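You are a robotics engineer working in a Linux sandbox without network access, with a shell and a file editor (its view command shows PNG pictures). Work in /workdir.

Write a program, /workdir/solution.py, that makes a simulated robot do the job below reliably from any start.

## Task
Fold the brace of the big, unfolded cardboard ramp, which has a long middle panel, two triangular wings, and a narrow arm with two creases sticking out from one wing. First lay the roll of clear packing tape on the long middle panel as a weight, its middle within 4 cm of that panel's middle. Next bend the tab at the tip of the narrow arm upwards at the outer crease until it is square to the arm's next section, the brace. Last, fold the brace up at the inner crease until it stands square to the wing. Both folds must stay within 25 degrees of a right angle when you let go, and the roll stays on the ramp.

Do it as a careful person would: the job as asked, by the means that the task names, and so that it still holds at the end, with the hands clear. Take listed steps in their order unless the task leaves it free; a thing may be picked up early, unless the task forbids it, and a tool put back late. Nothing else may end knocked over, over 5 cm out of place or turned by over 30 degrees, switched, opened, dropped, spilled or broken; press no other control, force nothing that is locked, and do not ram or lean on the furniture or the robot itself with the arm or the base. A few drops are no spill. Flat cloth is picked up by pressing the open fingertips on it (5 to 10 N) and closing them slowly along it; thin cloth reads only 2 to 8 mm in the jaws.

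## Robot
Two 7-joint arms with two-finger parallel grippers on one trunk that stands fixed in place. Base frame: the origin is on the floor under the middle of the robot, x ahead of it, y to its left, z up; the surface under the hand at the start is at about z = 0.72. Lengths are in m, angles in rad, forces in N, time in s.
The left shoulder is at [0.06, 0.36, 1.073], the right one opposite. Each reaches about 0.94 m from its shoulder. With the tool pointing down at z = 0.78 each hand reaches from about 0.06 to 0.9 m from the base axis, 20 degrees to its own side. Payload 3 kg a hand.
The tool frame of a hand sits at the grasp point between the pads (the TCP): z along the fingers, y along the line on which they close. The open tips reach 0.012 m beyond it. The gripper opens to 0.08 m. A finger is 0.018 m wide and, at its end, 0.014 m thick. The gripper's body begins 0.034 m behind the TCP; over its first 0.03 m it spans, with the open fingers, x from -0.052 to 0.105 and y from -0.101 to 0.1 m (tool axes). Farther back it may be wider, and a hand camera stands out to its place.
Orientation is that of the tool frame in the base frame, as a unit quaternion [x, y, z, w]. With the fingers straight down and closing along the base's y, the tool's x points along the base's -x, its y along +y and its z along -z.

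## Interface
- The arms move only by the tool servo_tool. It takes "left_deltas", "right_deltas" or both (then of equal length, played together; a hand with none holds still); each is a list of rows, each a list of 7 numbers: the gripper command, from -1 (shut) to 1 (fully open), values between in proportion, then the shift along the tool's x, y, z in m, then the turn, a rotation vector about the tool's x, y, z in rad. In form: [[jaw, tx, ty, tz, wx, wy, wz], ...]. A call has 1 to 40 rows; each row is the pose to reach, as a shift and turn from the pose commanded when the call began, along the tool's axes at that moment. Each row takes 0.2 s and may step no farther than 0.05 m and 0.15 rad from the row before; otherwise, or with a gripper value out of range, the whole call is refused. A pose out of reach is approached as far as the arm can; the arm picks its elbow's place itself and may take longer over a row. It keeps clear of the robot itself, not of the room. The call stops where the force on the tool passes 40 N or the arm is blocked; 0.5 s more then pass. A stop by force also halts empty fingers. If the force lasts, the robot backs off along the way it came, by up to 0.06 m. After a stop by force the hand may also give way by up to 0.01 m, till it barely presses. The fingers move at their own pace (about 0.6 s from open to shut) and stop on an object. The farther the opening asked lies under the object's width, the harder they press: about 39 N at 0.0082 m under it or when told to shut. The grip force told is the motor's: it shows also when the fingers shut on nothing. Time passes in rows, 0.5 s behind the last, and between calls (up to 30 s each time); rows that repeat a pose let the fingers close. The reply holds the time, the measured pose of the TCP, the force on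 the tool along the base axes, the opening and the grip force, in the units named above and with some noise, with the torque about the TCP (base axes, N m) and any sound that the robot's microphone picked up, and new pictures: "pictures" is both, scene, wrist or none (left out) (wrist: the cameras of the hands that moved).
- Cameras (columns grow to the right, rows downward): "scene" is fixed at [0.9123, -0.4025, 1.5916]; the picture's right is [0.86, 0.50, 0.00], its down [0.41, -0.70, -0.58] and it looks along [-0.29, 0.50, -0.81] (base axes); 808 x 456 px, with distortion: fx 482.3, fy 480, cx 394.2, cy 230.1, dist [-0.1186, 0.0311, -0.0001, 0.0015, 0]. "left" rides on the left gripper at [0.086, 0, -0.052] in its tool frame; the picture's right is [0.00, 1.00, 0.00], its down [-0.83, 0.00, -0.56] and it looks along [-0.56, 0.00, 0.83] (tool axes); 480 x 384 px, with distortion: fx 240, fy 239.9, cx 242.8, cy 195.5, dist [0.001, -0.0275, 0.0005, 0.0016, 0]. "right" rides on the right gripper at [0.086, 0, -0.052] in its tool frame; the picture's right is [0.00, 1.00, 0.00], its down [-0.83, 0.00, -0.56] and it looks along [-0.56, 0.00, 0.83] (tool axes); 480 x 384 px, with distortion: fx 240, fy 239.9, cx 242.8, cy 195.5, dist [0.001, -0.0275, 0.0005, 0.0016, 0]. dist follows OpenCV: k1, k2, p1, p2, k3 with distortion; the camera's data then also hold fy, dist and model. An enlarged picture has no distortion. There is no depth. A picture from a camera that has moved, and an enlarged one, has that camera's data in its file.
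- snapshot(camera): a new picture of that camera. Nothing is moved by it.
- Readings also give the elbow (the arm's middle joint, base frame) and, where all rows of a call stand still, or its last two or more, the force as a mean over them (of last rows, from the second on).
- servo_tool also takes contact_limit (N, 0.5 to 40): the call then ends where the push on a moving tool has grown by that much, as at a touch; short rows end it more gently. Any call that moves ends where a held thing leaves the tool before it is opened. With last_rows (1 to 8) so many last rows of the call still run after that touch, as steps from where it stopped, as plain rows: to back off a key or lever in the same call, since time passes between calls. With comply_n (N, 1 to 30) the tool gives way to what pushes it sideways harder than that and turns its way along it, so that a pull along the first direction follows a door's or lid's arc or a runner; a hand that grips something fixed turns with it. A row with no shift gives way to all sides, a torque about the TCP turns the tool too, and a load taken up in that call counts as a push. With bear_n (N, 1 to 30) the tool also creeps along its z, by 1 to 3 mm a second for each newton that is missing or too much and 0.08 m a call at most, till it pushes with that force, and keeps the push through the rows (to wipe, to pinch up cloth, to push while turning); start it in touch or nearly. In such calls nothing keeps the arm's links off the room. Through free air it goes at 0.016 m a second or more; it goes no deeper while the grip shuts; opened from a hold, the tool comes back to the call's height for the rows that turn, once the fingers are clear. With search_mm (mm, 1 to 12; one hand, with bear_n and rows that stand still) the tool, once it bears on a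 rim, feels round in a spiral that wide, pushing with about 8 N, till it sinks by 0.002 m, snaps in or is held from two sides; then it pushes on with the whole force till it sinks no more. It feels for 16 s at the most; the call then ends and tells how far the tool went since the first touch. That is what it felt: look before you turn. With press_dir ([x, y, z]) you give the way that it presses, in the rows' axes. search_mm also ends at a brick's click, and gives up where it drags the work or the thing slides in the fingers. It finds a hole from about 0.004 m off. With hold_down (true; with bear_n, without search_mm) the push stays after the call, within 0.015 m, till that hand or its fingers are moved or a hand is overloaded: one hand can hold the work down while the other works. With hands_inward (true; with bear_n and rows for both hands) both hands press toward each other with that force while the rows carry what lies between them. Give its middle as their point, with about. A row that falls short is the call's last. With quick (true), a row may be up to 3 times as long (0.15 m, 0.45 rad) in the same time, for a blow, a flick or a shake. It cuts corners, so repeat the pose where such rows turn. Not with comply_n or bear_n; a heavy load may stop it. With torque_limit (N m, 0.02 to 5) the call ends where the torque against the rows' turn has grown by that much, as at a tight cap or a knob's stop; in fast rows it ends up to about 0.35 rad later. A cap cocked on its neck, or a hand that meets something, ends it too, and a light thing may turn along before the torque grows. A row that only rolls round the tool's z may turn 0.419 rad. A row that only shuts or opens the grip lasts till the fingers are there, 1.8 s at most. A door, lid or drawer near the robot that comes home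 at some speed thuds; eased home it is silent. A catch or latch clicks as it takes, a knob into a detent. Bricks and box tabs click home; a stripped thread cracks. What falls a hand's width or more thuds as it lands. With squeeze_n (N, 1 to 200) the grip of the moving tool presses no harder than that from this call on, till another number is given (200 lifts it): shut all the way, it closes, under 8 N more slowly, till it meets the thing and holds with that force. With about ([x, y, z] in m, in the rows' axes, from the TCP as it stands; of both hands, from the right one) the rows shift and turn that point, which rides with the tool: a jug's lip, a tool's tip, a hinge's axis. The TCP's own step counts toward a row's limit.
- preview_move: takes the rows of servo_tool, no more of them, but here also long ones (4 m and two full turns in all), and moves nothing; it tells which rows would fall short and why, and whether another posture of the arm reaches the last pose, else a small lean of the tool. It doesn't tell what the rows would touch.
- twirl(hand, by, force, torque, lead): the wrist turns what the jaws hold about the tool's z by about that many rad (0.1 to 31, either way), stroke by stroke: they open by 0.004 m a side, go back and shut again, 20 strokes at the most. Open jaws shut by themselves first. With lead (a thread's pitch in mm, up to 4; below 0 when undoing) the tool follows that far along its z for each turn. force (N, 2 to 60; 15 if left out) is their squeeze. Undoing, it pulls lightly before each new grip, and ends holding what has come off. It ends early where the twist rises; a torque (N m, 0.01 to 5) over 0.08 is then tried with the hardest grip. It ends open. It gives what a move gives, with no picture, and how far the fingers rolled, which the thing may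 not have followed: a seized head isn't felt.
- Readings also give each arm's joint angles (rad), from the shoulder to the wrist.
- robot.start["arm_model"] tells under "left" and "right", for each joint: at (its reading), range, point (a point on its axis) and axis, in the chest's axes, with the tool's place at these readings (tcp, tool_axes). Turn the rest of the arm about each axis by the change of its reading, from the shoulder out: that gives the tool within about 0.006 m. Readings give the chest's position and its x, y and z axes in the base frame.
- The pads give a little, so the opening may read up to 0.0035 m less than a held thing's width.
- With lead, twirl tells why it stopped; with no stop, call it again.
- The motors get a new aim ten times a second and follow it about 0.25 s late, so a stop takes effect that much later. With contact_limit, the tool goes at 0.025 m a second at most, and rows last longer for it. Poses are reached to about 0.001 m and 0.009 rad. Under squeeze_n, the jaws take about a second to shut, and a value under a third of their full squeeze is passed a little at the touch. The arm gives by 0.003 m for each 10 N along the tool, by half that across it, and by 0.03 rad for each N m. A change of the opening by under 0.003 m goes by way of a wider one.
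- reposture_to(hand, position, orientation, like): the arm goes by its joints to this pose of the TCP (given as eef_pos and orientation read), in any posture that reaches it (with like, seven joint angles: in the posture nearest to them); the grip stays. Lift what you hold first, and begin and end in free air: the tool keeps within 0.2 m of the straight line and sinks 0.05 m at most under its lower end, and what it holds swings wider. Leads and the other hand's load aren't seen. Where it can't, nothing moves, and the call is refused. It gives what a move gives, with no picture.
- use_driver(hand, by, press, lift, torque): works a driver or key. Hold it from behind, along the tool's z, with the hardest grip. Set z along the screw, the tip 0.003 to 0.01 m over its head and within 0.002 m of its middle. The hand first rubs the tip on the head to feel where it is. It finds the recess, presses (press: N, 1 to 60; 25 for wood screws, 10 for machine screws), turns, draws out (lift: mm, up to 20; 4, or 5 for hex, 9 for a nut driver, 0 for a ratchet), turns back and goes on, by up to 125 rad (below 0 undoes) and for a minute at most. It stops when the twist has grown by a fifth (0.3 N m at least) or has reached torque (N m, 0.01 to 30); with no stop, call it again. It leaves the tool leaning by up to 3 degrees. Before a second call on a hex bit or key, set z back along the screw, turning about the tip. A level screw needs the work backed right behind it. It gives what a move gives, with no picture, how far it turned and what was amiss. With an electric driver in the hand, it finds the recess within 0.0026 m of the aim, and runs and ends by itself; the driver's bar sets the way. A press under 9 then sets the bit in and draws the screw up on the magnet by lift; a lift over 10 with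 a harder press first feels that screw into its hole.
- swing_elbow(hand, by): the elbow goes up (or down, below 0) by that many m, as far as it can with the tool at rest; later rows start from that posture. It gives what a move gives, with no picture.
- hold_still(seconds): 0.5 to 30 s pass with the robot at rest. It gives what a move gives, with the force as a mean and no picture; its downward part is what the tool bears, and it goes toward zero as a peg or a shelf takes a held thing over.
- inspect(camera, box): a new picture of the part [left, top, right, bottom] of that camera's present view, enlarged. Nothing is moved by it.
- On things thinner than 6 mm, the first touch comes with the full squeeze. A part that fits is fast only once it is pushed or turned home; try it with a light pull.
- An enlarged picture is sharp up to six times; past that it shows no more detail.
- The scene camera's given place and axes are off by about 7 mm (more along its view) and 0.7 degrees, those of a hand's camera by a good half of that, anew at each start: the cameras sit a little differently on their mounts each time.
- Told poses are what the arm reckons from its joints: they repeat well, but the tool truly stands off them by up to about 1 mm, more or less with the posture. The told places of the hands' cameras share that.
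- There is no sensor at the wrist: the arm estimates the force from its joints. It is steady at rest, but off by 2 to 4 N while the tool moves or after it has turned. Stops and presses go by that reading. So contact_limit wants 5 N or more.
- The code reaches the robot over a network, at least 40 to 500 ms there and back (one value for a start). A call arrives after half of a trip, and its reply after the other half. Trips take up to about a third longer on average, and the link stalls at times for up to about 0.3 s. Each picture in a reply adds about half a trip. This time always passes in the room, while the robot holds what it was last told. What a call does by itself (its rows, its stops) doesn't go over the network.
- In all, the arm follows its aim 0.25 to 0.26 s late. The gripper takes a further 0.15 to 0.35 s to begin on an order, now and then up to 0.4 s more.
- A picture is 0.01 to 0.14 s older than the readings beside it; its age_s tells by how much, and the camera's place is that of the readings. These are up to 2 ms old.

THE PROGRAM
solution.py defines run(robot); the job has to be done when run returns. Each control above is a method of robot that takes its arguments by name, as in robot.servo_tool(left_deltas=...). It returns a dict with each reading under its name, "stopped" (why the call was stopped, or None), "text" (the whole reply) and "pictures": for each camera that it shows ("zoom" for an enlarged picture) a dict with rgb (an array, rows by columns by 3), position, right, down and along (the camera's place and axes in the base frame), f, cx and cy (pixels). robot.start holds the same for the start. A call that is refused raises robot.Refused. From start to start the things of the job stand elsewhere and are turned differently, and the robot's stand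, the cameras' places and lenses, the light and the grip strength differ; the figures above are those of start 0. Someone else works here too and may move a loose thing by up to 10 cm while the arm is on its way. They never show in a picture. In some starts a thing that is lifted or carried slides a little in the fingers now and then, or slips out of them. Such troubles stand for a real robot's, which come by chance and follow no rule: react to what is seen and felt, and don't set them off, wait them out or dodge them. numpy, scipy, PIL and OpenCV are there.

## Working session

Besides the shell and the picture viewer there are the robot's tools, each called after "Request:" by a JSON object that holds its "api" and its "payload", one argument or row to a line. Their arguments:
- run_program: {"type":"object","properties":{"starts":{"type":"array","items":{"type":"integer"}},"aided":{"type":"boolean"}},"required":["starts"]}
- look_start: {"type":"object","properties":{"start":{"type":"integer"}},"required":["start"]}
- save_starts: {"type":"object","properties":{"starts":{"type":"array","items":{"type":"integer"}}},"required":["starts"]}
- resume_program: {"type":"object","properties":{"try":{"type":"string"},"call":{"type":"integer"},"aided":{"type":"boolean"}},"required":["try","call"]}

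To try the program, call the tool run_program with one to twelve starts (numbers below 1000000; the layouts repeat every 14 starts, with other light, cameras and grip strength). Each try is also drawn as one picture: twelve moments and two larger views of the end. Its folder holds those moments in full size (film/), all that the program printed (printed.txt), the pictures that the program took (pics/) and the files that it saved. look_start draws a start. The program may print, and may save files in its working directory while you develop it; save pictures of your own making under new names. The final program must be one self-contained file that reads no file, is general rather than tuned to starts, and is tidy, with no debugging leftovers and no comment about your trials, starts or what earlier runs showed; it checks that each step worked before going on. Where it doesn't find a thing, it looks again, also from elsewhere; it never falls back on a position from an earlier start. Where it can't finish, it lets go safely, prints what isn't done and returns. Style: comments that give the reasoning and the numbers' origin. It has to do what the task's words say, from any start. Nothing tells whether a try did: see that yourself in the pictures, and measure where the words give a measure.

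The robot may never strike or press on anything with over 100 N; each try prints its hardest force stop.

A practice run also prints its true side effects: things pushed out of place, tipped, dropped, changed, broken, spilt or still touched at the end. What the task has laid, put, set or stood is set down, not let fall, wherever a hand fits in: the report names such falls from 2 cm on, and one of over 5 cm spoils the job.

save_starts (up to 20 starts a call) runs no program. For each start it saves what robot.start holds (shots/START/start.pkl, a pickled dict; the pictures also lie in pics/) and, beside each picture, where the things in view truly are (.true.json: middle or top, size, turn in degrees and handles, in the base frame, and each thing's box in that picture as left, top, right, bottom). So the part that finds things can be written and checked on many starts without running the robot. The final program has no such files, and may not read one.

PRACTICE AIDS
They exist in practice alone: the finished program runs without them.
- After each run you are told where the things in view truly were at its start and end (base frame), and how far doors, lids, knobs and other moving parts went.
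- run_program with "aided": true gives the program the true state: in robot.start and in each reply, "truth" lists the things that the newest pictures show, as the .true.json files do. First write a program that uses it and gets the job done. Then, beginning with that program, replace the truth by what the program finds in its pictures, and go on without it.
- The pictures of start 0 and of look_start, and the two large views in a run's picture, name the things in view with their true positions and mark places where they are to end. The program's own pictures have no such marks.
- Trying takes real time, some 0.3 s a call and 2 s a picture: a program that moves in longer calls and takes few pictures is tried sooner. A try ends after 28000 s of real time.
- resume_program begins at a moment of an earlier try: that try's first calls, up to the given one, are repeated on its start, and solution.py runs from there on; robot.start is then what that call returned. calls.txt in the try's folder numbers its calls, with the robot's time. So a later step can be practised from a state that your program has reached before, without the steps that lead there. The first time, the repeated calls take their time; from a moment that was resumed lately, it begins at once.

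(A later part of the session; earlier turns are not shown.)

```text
truly, parts that move: brace tab turns from 0 (shut) to 90 (open) degrees: 24 at the start, 22 to 91.7 on the way, 88.5 at the end; ramp brace turns from 0 (shut) to 90 (open) degrees: 16.8 at the start, 16.2 to 85.2 on the way, 85.2 at the end; tape machine lever turns from 0 (shut) to 65 (open) degrees: -0 at the start, -0 to -0 on the way, -0 at the end; plain ramp side turns from 0 (shut) to 90 (open) degrees: -0 at the start, -0 to -0 on the way, 0 at the end; tape machine cover turns from 0 (shut) to 105 (open) degrees: -0 at the start, -0 to -0 on the way, -0 at the end; braced ramp side turns from 0 (shut) to 90 (open) degrees: 0 at the start, 0 to 0 on the way, 0 at the end; glue gun trigger turns from 0 (shut) to 20 (open) degrees: -0 at the start, -0 to -0 on the way, -0 at the end; glue stick in the gun slides from 0 (shut) to 55 (open) mm: 0 at the start, 0 to 0 on the way, 0 at the end
Roll 34.9 cm from the panel's middle, tab at 23, brace at 17 degrees.
The fingers did not get round the roll's wall; trying another place on it.
Roll 34.8 cm from the panel's middle, tab at 23, brace at 17 degrees.
Roll 9.9 cm from the panel's middle, tab at 23, brace at 17 degrees.
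The roll slipped out of the fingers.
Roll 2.1 cm from the panel's middle, tab at 22, brace at 18 degrees.
Roll 0.5 cm from the panel's middle, tab at 22, brace at 17 degrees.
Roll 0.3 cm from the panel's middle, tab at 90, brace at 18 degrees.
Roll 0.4 cm from the panel's middle, tab at 87, brace at 85 degrees.
Done.

start 242: the program ran to its end; ended at 235 s after 90 calls; force stops 0; side effects: none; picture: runs/020_start242/film.png
truly, at the start (base frame, m): packing tape roll middle [0.862, -0.153, 0.744], turned -87.0 degrees; cardboard ramp middle [0.755, 0.162, 0.736], turned -83.0 degrees; brace tab middle [0.633, -0.158, 0.8], turned to 24.0 degrees (shut 0.0, open 90.0); ramp brace middle [0.622, -0.072, 0.75], turned to 16.8 degrees (shut 0.0, open 90.0); tape machine cover middle [0.513, -0.455, 0.799], turned to -0.0 degrees (shut 0.0, open 105.0); cutting board middle [0.63, 0.101, 0.726], turned -88.0 degrees; tape machine lever middle [0.568, -0.545, 0.833], turned to -0.0 degrees (shut 0.0, open 65.0); braced ramp side middle [0.686, 0.061, 0.734], turned to 0.0 degrees (shut 0.0, open 90.0); part-used tape roll middle [0.511, -0.455, 0.764], turned -60.0 degrees; tape machine middle [0.558, -0.455, 0.76], turned -90.0 degrees; plain ramp side middle [0.704, 0.239, 0.733], turned to -0.0 degrees (shut 0.0, open 90.0); steel ruler middle [0.606, 0.308, 0.721], turned -180.0 degrees; pencil middle [0.58, -0.315, 0.724], turned 7.0 degrees; golf ball middle [0.749, -0.392, 0.745], turned -90.0 degrees; cardboard strip middle [0.725, -0.335, 0.722], turned 3.0 degrees; glue gun switch middle [0.561, -0.678, 0.83], slid to 0.0 (shut 0.0, open 0.007)
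truly, at the end (base frame, m): packing tape roll middle [0.761, 0.16, 0.762], turned -61.0 degrees; cardboard ramp middle [0.758, 0.162, 0.736], turned -84.0 degrees; brace tab middle [0.613, 0.02, 0.841], turned to 89.2 degrees (shut 0.0, open 90.0); ramp brace middle [0.618, -0.03, 0.786], turned to 84.5 degrees (shut 0.0, open 90.0); tape machine cover middle [0.513, -0.455, 0.799], turned to -0.0 degrees (shut 0.0, open 105.0); tape machine lever middle [0.568, -0.545, 0.833], turned to -0.0 degrees (shut 0.0, open 65.0); part-used tape roll middle [0.511, -0.455, 0.764], turned -60.0 degrees; loose tape end middle [0.768, 0.231, 0.762], turned to -0.1 degrees (shut -12.0, open 100.0); tape machine middle [0.558, -0.455, 0.76], turned -90.0 degrees; plain ramp side middle [0.709, 0.24, 0.733], turned to 0.0 degrees (shut 0.0, open 90.0); cutting board middle [0.63, 0.101, 0.726], turned -88.0 degrees; braced ramp side middle [0.688, 0.062, 0.734], turned to 0.0 degrees (shut 0.0, open 90.0); glue gun switch middle [0.561, -0.678, 0.83], slid to 0.0 (shut 0.0, open 0.007); steel ruler middle [0.606, 0.308, 0.721], turned -180.0 degrees; pencil middle [0.58, -0.315, 0.724], turned 7.0 degrees; hot glue gun middle [0.578, -0.65, 0.774], turned 60.0 degrees
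truly, parts that move: brace tab turns from 0 (shut) to 90 (open) degrees: 24 at the start, 23.2 to 92 on the way, 89.2 at the end; ramp brace turns from 0 (shut) to 90 (open) degrees: 16.8 at the start, 16.1 to 84.5 on the way, 84.5 at the end; tape machine cover turns from 0 (shut) to 105 (open) degrees: -0 at the start, -0 to -0 on the way, -0 at the end; tape machine lever turns from 0 (shut) to 65 (open) degrees: -0 at the start, -0 to -0 on the way, -0 at the end; braced ramp side turns from 0 (shut) to 90 (open) degrees: 0 at the start, 0 to 0 on the way, 0 at the end; plain ramp side turns from 0 (shut) to 90 (open) degrees: -0 at the start, -0 to -0 on the way, 0 at the end; glue gun switch slides from 0 (shut) to 7 (open) mm: 0 at the start, 0 to 0 on the way, 0 at the end; glue stick in the gun slides from 0 (shut) to 55 (open) mm: 0 at the start, 0 to 0 on the way, 0 at the end
Roll 33.4 cm from the panel's middle, tab at 23, brace at 18 degrees.
Roll 9.7 cm from the panel's middle, tab at 23, brace at 18 degrees.
Roll 0.4 cm from the panel's middle, tab at 22, brace at 18 degrees.
Roll 0.5 cm from the panel's middle, tab at 90, brace at 18 degrees.
Roll 0.4 cm from the panel's middle, tab at 86, brace at 85 degrees.
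Done.

start 243: the program ran to its end; ended at 233 s after 101 calls; force stops 0; side effects: none; picture: runs/020_start243/film.png
truly, at the start (base frame, m): packing tape roll middle [0.709, -0.148, 0.744], turned -16.0 degrees; cardboard ramp middle [0.655, 0.162, 0.736], turned -83.0 degrees; brace tab middle [0.533, -0.158, 0.8], turned to 24.0 degrees (shut 0.0, open 90.0); ramp brace middle [0.522, -0.072, 0.75], turned to 16.8 degrees (shut 0.0, open 90.0); tape machine lever middle [0.468, -0.545, 0.833], turned to -0.0 degrees (shut 0.0, open 65.0); tape machine cover middle [0.413, -0.455, 0.799], turned to -0.0 degrees (shut 0.0, open 105.0); plain ramp side middle [0.604, 0.239, 0.733], turned to -0.0 degrees (shut 0.0, open 90.0); golf ball middle [0.649, -0.392, 0.745], turned -90.0 degrees; tape machine middle [0.458, -0.455, 0.76], turned -90.0 degrees; golf ball middle [0.662, -0.438, 0.745], turned -90.0 degrees; cardboard strip middle [0.625, -0.335, 0.722], turned 3.0 degrees; pencil middle [0.48, -0.315, 0.724], turned 7.0 degrees; tub lid middle [0.655, -0.415, 0.729], turned -90.0 degrees; cutting board middle [0.53, 0.101, 0.726], turned -88.0 degrees; braced ramp side middle [0.586, 0.061, 0.734], turned to 0.0 degrees (shut 0.0, open 90.0); steel ruler middle [0.506, 0.308, 0.721], turned -180.0 degrees
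truly, at the end (base frame, m): packing tape roll middle [0.657, 0.16, 0.762], turned 4.0 degrees; cardboard ramp middle [0.658, 0.16, 0.736], turned -84.0 degrees; brace tab middle [0.513, 0.02, 0.84], turned to 88.5 degrees (shut 0.0, open 90.0); ramp brace middle [0.518, -0.031, 0.786], turned to 85.5 degrees (shut 0.0, open 90.0); tape machine lever middle [0.468, -0.545, 0.833], turned to -0.0 degrees (shut 0.0, open 65.0); tape machine cover middle [0.413, -0.455, 0.799], turned to -0.0 degrees (shut 0.0, open 105.0); loose tape end middle [0.595, 0.196, 0.762], turned to 1.4 degrees (shut -12.0, open 100.0); tape machine middle [0.458, -0.455, 0.76], turned -90.0 degrees; plain ramp side middle [0.609, 0.238, 0.733], turned to 0.0 degrees (shut 0.0, open 90.0); glue gun switch middle [0.461, -0.678, 0.83], slid to 0.0 (shut 0.0, open 0.007); cutting board middle [0.53, 0.101, 0.726], turned -88.0 degrees; braced ramp side middle [0.588, 0.061, 0.734], turned to 0.0 degrees (shut 0.0, open 90.0); pencil middle [0.48, -0.315, 0.724], turned 7.0 degrees; hot glue gun middle [0.478, -0.65, 0.774], turned 60.0 degrees; steel ruler middle [0.506, 0.308, 0.721], turned -180.0 degrees; glue gun trigger middle [0.472, -0.66, 0.763], turned to -0.0 degrees (shut 0.0, open 20.0)
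truly, parts that move: brace tab turns from 0 (shut) to 90 (open) degrees: 24 at the start, 22 to 91.7 on the way, 88.5 at the end; ramp brace turns from 0 (shut) to 90 (open) degrees: 16.8 at the start, 16.4 to 85.5 on the way, 85.5 at the end; tape machine lever turns from 0 (shut) to 65 (open) degrees: -0 at the start, -0 to -0 on the way, -0 at the end; tape machine cover turns from 0 (shut) to 105 (open) degrees: -0 at the start, -0 to -0 on the way, -0 at the end; plain ramp side turns from 0 (shut) to 90 (open) degrees: -0 at the start, -0 to -0 on the way, 0 at the end; braced ramp side turns from 0 (shut) to 90 (open) degrees: 0 at the start, 0 to 0 on the way, 0 at the end; glue stick in the gun slides from 0 (shut) to 55 (open) mm: 0 at the start, 0 to 0 on the way, 0 at the end; loose tape end turns from -12 (shut) to 100 (open) degrees: 0 at the start, 0 to 1.5 on the way, 1.4 at the end
Roll 31.4 cm from the panel's middle, tab at 23, brace at 17 degrees.
The roll is not where it was; looking again.
Roll 32.1 cm from the panel's middle, tab at 22, brace at 18 degrees.
The roll slipped out of the fingers.
Roll 31.7 cm from the panel's middle, tab at 22, brace at 18 degrees.
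Roll 0.3 cm from the panel's middle, tab at 22, brace at 18 degrees.
Roll 0.5 cm from the panel's middle, tab at 91, brace at 18 degrees.
Roll 0.3 cm from the panel's middle, tab at 86, brace at 85 degrees.
Done.

start 244: the program ran to its end; ended at 200 s after 90 calls; force stops 0; side effects: none; picture: runs/020_start244/film.png
truly, at the start (base frame, m): packing tape roll middle [0.846, -0.117, 0.744], turned -47.0 degrees; cardboard ramp middle [0.705, 0.212, 0.736], turned -83.0 degrees; brace tab middle [0.583, -0.108, 0.8], turned to 24.0 degrees (shut 0.0, open 90.0); ramp brace middle [0.572, -0.022, 0.75], turned to 16.8 degrees (shut 0.0, open 90.0); tape machine lever middle [0.518, -0.495, 0.833], turned to -0.0 degrees (shut 0.0, open 65.0); tape machine cover middle [0.463, -0.405, 0.799], turned to -0.0 degrees (shut 0.0, open 105.0); golf ball middle [0.699, -0.342, 0.745], turned -90.0 degrees; tape machine middle [0.508, -0.405, 0.76], turned -90.0 degrees; golf ball middle [0.712, -0.388, 0.745], turned -90.0 degrees; cardboard strip middle [0.675, -0.285, 0.722], turned 3.0 degrees; pencil middle [0.53, -0.265, 0.724], turned 7.0 degrees; tub lid middle [0.705, -0.365, 0.729], turned -90.0 degrees; marker pen middle [0.715, -0.481, 0.729], turned -55.0 degrees; hot glue gun middle [0.528, -0.6, 0.774], turned 60.0 degrees; plain ramp side middle [0.654, 0.289, 0.733], turned to -0.0 degrees (shut 0.0, open 90.0); glue gun trigger middle [0.522, -0.61, 0.763], turned to -0.0 degrees (shut 0.0, open 20.0)
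truly, at the end (base frame, m): packing tape roll middle [0.711, 0.207, 0.762], turned -18.0 degrees; cardboard ramp middle [0.711, 0.209, 0.736], turned -84.0 degrees; brace tab middle [0.565, 0.07, 0.84], turned to 88.6 degrees (shut 0.0, open 90.0); ramp brace middle [0.57, 0.019, 0.786], turned to 85.5 degrees (shut 0.0, open 90.0); tape machine lever middle [0.518, -0.495, 0.833], turned to -0.0 degrees (shut 0.0, open 65.0); tape machine cover middle [0.463, -0.405, 0.799], turned to -0.0 degrees (shut 0.0, open 105.0); loose tape end middle [0.668, 0.264, 0.762], turned to -0.1 degrees (shut -12.0, open 100.0); glue gun switch middle [0.511, -0.628, 0.83], slid to 0.0 (shut 0.0, open 0.007); tape machine middle [0.508, -0.405, 0.76], turned -90.0 degrees; plain ramp side middle [0.662, 0.288, 0.733], turned to 0.0 degrees (shut 0.0, open 90.0); hot glue gun middle [0.528, -0.6, 0.774], turned 60.0 degrees; glue stick in the gun middle [0.483, -0.677, 0.825], slid to 0.0 (shut 0.0, open 0.055); braced ramp side middle [0.64, 0.11, 0.734], turned to 0.0 degrees (shut 0.0, open 90.0); cutting board middle [0.58, 0.151, 0.726], turned -88.0 degrees; glue gun trigger middle [0.522, -0.61, 0.763], turned to -0.0 degrees (shut 0.0, open 20.0); steel ruler middle [0.556, 0.358, 0.721], turned -180.0 degrees
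truly, parts that move: brace tab turns from 0 (shut) to 90 (open) degrees: 24 at the start, 23.2 to 90.5 on the way, 88.6 at the end; ramp brace turns from 0 (shut) to 90 (open) degrees: 16.8 at the start, 15.9 to 85.5 on the way, 85.5 at the end; tape machine lever turns from 0 (shut) to 65 (open) degrees: -0 at the start, -0 to -0 on the way, -0 at the end; tape machine cover turns from 0 (shut) to 105 (open) degrees: -0 at the start, -0 to -0 on the way, -0 at the end; plain ramp side turns from 0 (shut) to 90 (open) degrees: -0 at the start, -0 to -0 on the way, 0 at the end; glue gun trigger turns from 0 (shut) to 20 (open) degrees: -0 at the start, -0 to -0 on the way, -0 at the end; glue stick in the gun slides from 0 (shut) to 55 (open) mm: 0 at the start, 0 to 0 on the way, 0 at the end; braced ramp side turns from 0 (shut) to 90 (open) degrees: 0 at the start, 0 to 0 on the way, 0 at the end
Roll 35.6 cm from the panel's middle, tab at 24, brace at 17 degrees.
Roll 10.2 cm from the panel's middle, tab at 23, brace at 17 degrees.
Roll 0.2 cm from the panel's middle, tab at 24, brace at 17 degrees.
Roll 0.0 cm from the panel's middle, tab at 89, brace at 18 degrees.
Roll 0.1 cm from the panel's middle, tab at 86, brace at 85 degrees.
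Done.

start 245: the program ran to its end; ended at 200 s after 90 calls; force stops 0; side effects: none; picture: runs/020_start245/film.png
truly, at the start (base frame, m): packing tape roll middle [0.766, -0.173, 0.744], turned -55.0 degrees; cardboard ramp middle [0.705, 0.162, 0.736], turned -83.0 degrees; brace tab middle [0.583, -0.158, 0.8], turned to 24.0 degrees (shut 0.0, open 90.0); ramp brace middle [0.572, -0.072, 0.75], turned to 16.8 degrees (shut 0.0, open 90.0); tape machine cover middle [0.463, -0.455, 0.799], turned to -0.0 degrees (shut 0.0, open 105.0); plain ramp side middle [0.654, 0.239, 0.733], turned to -0.0 degrees (shut 0.0, open 90.0); tape machine lever middle [0.518, -0.545, 0.833], turned to -0.0 degrees (shut 0.0, open 65.0); cutting board middle [0.58, 0.101, 0.726], turned -88.0 degrees; part-used tape roll middle [0.461, -0.455, 0.764], turned -60.0 degrees; steel ruler middle [0.556, 0.308, 0.721], turned -180.0 degrees; tape machine middle [0.508, -0.455, 0.76], turned -90.0 degrees; braced ramp side middle [0.636, 0.061, 0.734], turned to 0.0 degrees (shut 0.0, open 90.0); pencil middle [0.53, -0.315, 0.724], turned 7.0 degrees; golf ball middle [0.699, -0.392, 0.745], turned -90.0 degrees; cardboard strip middle [0.675, -0.335, 0.722], turned 3.0 degrees; golf ball middle [0.712, -0.438, 0.745], turned -90.0 degrees
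truly, at the end (base frame, m): packing tape roll middle [0.705, 0.162, 0.762], turned -26.0 degrees; cardboard ramp middle [0.705, 0.163, 0.736], turned -83.0 degrees; brace tab middle [0.562, 0.019, 0.84], turned to 89.6 degrees (shut 0.0, open 90.0); ramp brace middle [0.567, -0.031, 0.786], turned to 84.1 degrees (shut 0.0, open 90.0); tape machine cover middle [0.463, -0.455, 0.799], turned to -0.0 degrees (shut 0.0, open 105.0); tape machine lever middle [0.518, -0.545, 0.833], turned to -0.0 degrees (shut 0.0, open 65.0); part-used tape roll middle [0.461, -0.455, 0.764], turned -60.0 degrees; loose tape end middle [0.677, 0.222, 0.762], turned to -11.9 degrees (shut -12.0, open 100.0); tape machine middle [0.508, -0.455, 0.76], turned -90.0 degrees; plain ramp side middle [0.654, 0.241, 0.733], turned to 0.0 degrees (shut 0.0, open 90.0); glue gun switch middle [0.511, -0.678, 0.83], slid to 0.0 (shut 0.0, open 0.007); cutting board middle [0.58, 0.101, 0.726], turned -88.0 degrees; braced ramp side middle [0.636, 0.063, 0.734], turned to 0.0 degrees (shut 0.0, open 90.0); pencil middle [0.53, -0.315, 0.724], turned 7.0 degrees; steel ruler middle [0.556, 0.308, 0.721], turned -180.0 degrees; hot glue gun middle [0.528, -0.65, 0.774], turned 60.0 degrees
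truly, parts that move: brace tab turns from 0 (shut) to 90 (open) degrees: 24 at the start, 23.6 to 93.1 on the way, 89.6 at the end; ramp brace turns from 0 (shut) to 90 (open) degrees: 16.8 at the start, 14.7 to 84.1 on the way, 84.1 at the end; tape machine cover turns from 0 (shut) to 105 (open) degrees: -0 at the start, -0 to -0 on the way, -0 at the end; plain ramp side turns from 0 (shut) to 90 (open) degrees: -0 at the start, -0 to -0 on the way, 0 at the end; tape machine lever turns from 0 (shut) to 65 (open) degrees: -0 at the start, -0 to -0 on the way, -0 at the end; braced ramp side turns from 0 (shut) to 90 (open) degrees: 0 at the start, 0 to 0 on the way, 0 at the end; glue gun switch slides from 0 (shut) to 7 (open) mm: 0 at the start, 0 to 0 on the way, 0 at the end; glue stick in the gun slides from 0 (shut) to 55 (open) mm: 0 at the start, 0 to 0 on the way, 0 at the end
Roll 34.2 cm from the panel's middle, tab at 24, brace at 17 degrees.
Roll 10.3 cm from the panel's middle, tab at 24, brace at 17 degrees.
Roll 0.4 cm from the panel's middle, tab at 23, brace at 17 degrees.
Roll 0.4 cm from the panel's middle, tab at 91, brace at 17 degrees.
Roll 0.4 cm from the panel's middle, tab at 87, brace at 84 degrees.
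Done.

start 246: the program ran to its end; ended at 252 s after 103 calls; force stops 0; side effects: none; picture: runs/020_start246/film.png
truly, at the start (base frame, m): packing tape roll middle [0.896, -0.202, 0.744], turned 6.0 degrees; cardboard ramp middle [0.755, 0.162, 0.736], turned -83.0 degrees; brace tab middle [0.633, -0.158, 0.8], turned to 24.0 degrees (shut 0.0, open 90.0); ramp brace middle [0.622, -0.072, 0.75], turned to 16.8 degrees (shut 0.0, open 90.0); cutting board middle [0.63, 0.101, 0.726], turned -88.0 degrees; braced ramp side middle [0.686, 0.061, 0.734], turned to 0.0 degrees (shut 0.0, open 90.0); plain ramp side middle [0.704, 0.239, 0.733], turned to -0.0 degrees (shut 0.0, open 90.0); steel ruler middle [0.606, 0.308, 0.721], turned -180.0 degrees; tape machine cover middle [0.513, -0.455, 0.799], turned to -0.0 degrees (shut 0.0, open 105.0); tape machine lever middle [0.568, -0.545, 0.833], turned to -0.0 degrees (shut 0.0, open 65.0); pencil middle [0.58, -0.315, 0.724], turned 7.0 degrees; tape machine middle [0.558, -0.455, 0.76], turned -90.0 degrees; golf ball middle [0.749, -0.392, 0.745], turned -90.0 degrees; cardboard strip middle [0.725, -0.335, 0.722], turned 3.0 degrees; golf ball middle [0.762, -0.438, 0.745], turned -90.0 degrees; tub lid middle [0.755, -0.415, 0.729], turned -90.0 degrees
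truly, at the end (base frame, m): packing tape roll middle [0.756, 0.159, 0.762], turned 32.0 degrees; cardboard ramp middle [0.757, 0.161, 0.736], turned -84.0 degrees; brace tab middle [0.612, 0.02, 0.84], turned to 89.2 degrees (shut 0.0, open 90.0); ramp brace middle [0.617, -0.031, 0.786], turned to 85.1 degrees (shut 0.0, open 90.0); tape machine cover middle [0.513, -0.455, 0.799], turned to -0.0 degrees (shut 0.0, open 105.0); tape machine lever middle [0.568, -0.545, 0.833], turned to -0.0 degrees (shut 0.0, open 65.0); loose tape end middle [0.685, 0.162, 0.762], turned to 0.2 degrees (shut -12.0, open 100.0); tape machine middle [0.558, -0.455, 0.76], turned -90.0 degrees; plain ramp side middle [0.707, 0.239, 0.733], turned to 0.0 degrees (shut 0.0, open 90.0); cutting board middle [0.63, 0.101, 0.726], turned -88.0 degrees; braced ramp side middle [0.687, 0.062, 0.734], turned to 0.0 degrees (shut 0.0, open 90.0); glue gun switch middle [0.561, -0.678, 0.83], slid to 0.0 (shut 0.0, open 0.007); steel ruler middle [0.606, 0.308, 0.721], turned -180.0 degrees; pencil middle [0.58, -0.315, 0.724], turned 7.0 degrees; hot glue gun middle [0.578, -0.65, 0.774], turned 60.0 degrees; glue stick in the gun middle [0.533, -0.727, 0.825], slid to 0.0 (shut 0.0, open 0.055)
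truly, parts that move: brace tab turns from 0 (shut) to 90 (open) degrees: 24 at the start, 21.7 to 90.8 on the way, 89.2 at the end; ramp brace turns from 0 (shut) to 90 (open) degrees: 16.8 at the start, 16.6 to 85.1 on the way, 85.1 at the end; braced ramp side turns from 0 (shut) to 90 (open) degrees: 0 at the start, 0 to 0 on the way, 0 at the end; plain ramp side turns from 0 (shut) to 90 (open) degrees: -0 at the start, -0 to -0 on the way, 0 at the end; tape machine cover turns from 0 (shut) to 105 (open) degrees: -0 at the start, -0 to -0 on the way, -0 at the end; tape machine lever turns from 0 (shut) to 65 (open) degrees: -0 at the start, -0 to -0 on the way, -0 at the end; glue stick in the gun slides from 0 (shut) to 55 (open) mm: 0 at the start, 0 to 0 on the way, 0 at the end; glue gun trigger turns from 0 (shut) to 20 (open) degrees: -0 at the start, -0 to -0 on the way, -0 at the end
Roll 39.2 cm from the panel's middle, tab at 24, brace at 17 degrees.
The roll is not where it was; looking again.
Roll 32.1 cm from the panel's middle, tab at 24, brace at 17 degrees.
Roll 10.1 cm from the panel's middle, tab at 24, brace at 17 degrees.
Roll 0.3 cm from the panel's middle, tab at 23, brace at 18 degrees.
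Roll 0.2 cm from the panel's middle, tab at 89, brace at 19 degrees.
Roll 0.2 cm from the panel's middle, tab at 87, brace at 85 degrees.
Done.

start 247: the program ran to its end; ended at 220 s after 104 calls; force stops 0; side effects: none; picture: runs/020_start247/film.png
truly, at the start (base frame, m): packing tape roll middle [0.719, -0.185, 0.744], turned 78.0 degrees; cardboard ramp middle [0.655, 0.212, 0.736], turned -83.0 degrees; brace tab middle [0.533, -0.108, 0.8], turned to 24.0 degrees (shut 0.0, open 90.0); ramp brace middle [0.522, -0.022, 0.75], turned to 16.8 degrees (shut 0.0, open 90.0); plain ramp side middle [0.604, 0.289, 0.733], turned to -0.0 degrees (shut 0.0, open 90.0); tape machine lever middle [0.468, -0.495, 0.833], turned to -0.0 degrees (shut 0.0, open 65.0); golf ball middle [0.649, -0.342, 0.745], turned -90.0 degrees; golf ball middle [0.662, -0.388, 0.745], turned -90.0 degrees; loose tape end middle [0.666, -0.233, 0.744], turned to 0.0 degrees (shut -12.0, open 100.0); tape machine cover middle [0.413, -0.405, 0.799], turned to -0.0 degrees (shut 0.0, open 105.0); cutting board middle [0.53, 0.151, 0.726], turned -88.0 degrees; cardboard strip middle [0.625, -0.285, 0.722], turned 3.0 degrees; braced ramp side middle [0.586, 0.111, 0.734], turned to 0.0 degrees (shut 0.0, open 90.0); tub lid middle [0.655, -0.365, 0.729], turned -90.0 degrees; steel ruler middle [0.506, 0.358, 0.721], turned -180.0 degrees; tape machine middle [0.458, -0.405, 0.76], turned -90.0 degrees
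truly, at the end (base frame, m): packing tape roll middle [0.655, 0.212, 0.762], turned 114.0 degrees; cardboard ramp middle [0.654, 0.211, 0.736], turned -83.0 degrees; brace tab middle [0.51, 0.069, 0.841], turned to 88.6 degrees (shut 0.0, open 90.0); ramp brace middle [0.516, 0.018, 0.786], turned to 85.2 degrees (shut 0.0, open 90.0); tape machine lever middle [0.468, -0.495, 0.833], turned to -0.0 degrees (shut 0.0, open 65.0); tape machine cover middle [0.413, -0.405, 0.799], turned to -0.0 degrees (shut 0.0, open 105.0); glue gun switch middle [0.461, -0.628, 0.83], slid to 0.0 (shut 0.0, open 0.007); tape machine middle [0.458, -0.405, 0.76], turned -90.0 degrees; loose tape end middle [0.642, 0.141, 0.762], turned to 0.9 degrees (shut -12.0, open 100.0); plain ramp side middle [0.603, 0.289, 0.733], turned to 0.0 degrees (shut 0.0, open 90.0); hot glue gun middle [0.478, -0.6, 0.774], turned 60.0 degrees; glue stick in the gun middle [0.433, -0.677, 0.825], slid to 0.0 (shut 0.0, open 0.055); glue gun trigger middle [0.472, -0.61, 0.763], turned to -0.0 degrees (shut 0.0, open 20.0); cutting board middle [0.53, 0.151, 0.726], turned -88.0 degrees; braced ramp side middle [0.585, 0.111, 0.734], turned to 0.0 degrees (shut 0.0, open 90.0); steel ruler middle [0.506, 0.358, 0.721], turned -180.0 degrees
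truly, parts that move: brace tab turns from 0 (shut) to 90 (open) degrees: 24 at the start, 23.5 to 91.9 on the way, 88.6 at the end; ramp brace turns from 0 (shut) to 90 (open) degrees: 16.8 at the start, 15.3 to 85.2 on the way, 85.2 at the end; plain ramp side turns from 0 (shut) to 90 (open) degrees: -0 at the start, -0 to -0 on the way, 0 at the end; tape machine lever turns from 0 (shut) to 65 (open) degrees: -0 at the start, -0 to -0 on the way, -0 at the end; loose tape end turns from -12 (shut) to 100 (open) degrees: 0 at the start, -0.4 to 0.9 on the way, 0.9 at the end; tape machine cover turns from 0 (shut) to 105 (open) degrees: -0 at the start, -0 to -0 on the way, -0 at the end; braced ramp side turns from 0 (shut) to 90 (open) degrees: 0 at the start, 0 to 0 on the way, 0 at the end; glue stick in the gun slides from 0 (shut) to 55 (open) mm: 0 at the start, 0 to 0 on the way, 0 at the end
Roll 40.3 cm from the panel's middle, tab at 24, brace at 17 degrees.
Roll 9.7 cm from the panel's middle, tab at 24, brace at 17 degrees.
The fingers did not get round the roll's wall; trying another place on it.
Roll 9.9 cm from the panel's middle, tab at 23, brace at 17 degrees.
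Roll 0.1 cm from the panel's middle, tab at 23, brace at 17 degrees.
Roll 0.6 cm from the panel's middle, tab at 90, brace at 17 degrees.
Roll 0.2 cm from the panel's middle, tab at 86, brace at 85 degrees.
Done.
```

```bash
cd /workdir; cmp solution.py runs/020_start247/solution.py && echo same; for m in "slipped" "did not get round" "not where it was" "hold of the tab" "Not done" "^Done"; do echo "$m: $(grep -l "$m" runs/019_*/printed.txt runs/020_*/printed.txt | sed 's/.*start//; s/\/.*//' | tr '\n' ' ')"; done
```

```text
same
slipped: 235 237 241 243 
did not get round: 227 233 236 241 247 
not where it was: 226 228 239 243 246 
hold of the tab: 
Not done: 
^Done: 224 225 226 227 228 229 230 231 232 233 234 235 236 237 238 239 240 241 242 243 244 245 246 247 
```

View /workdir/runs/020_start243/film.png

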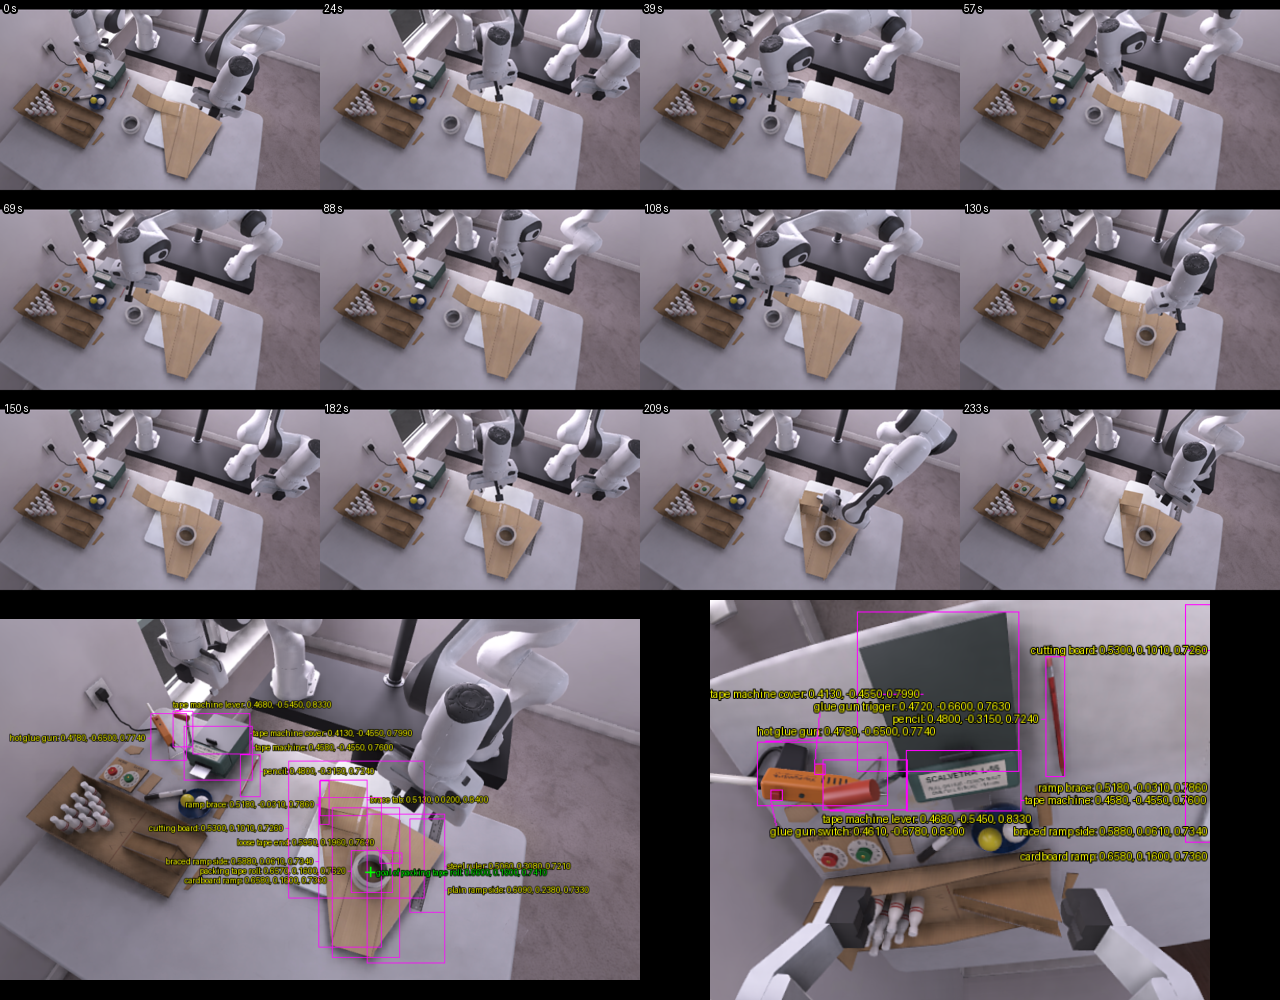

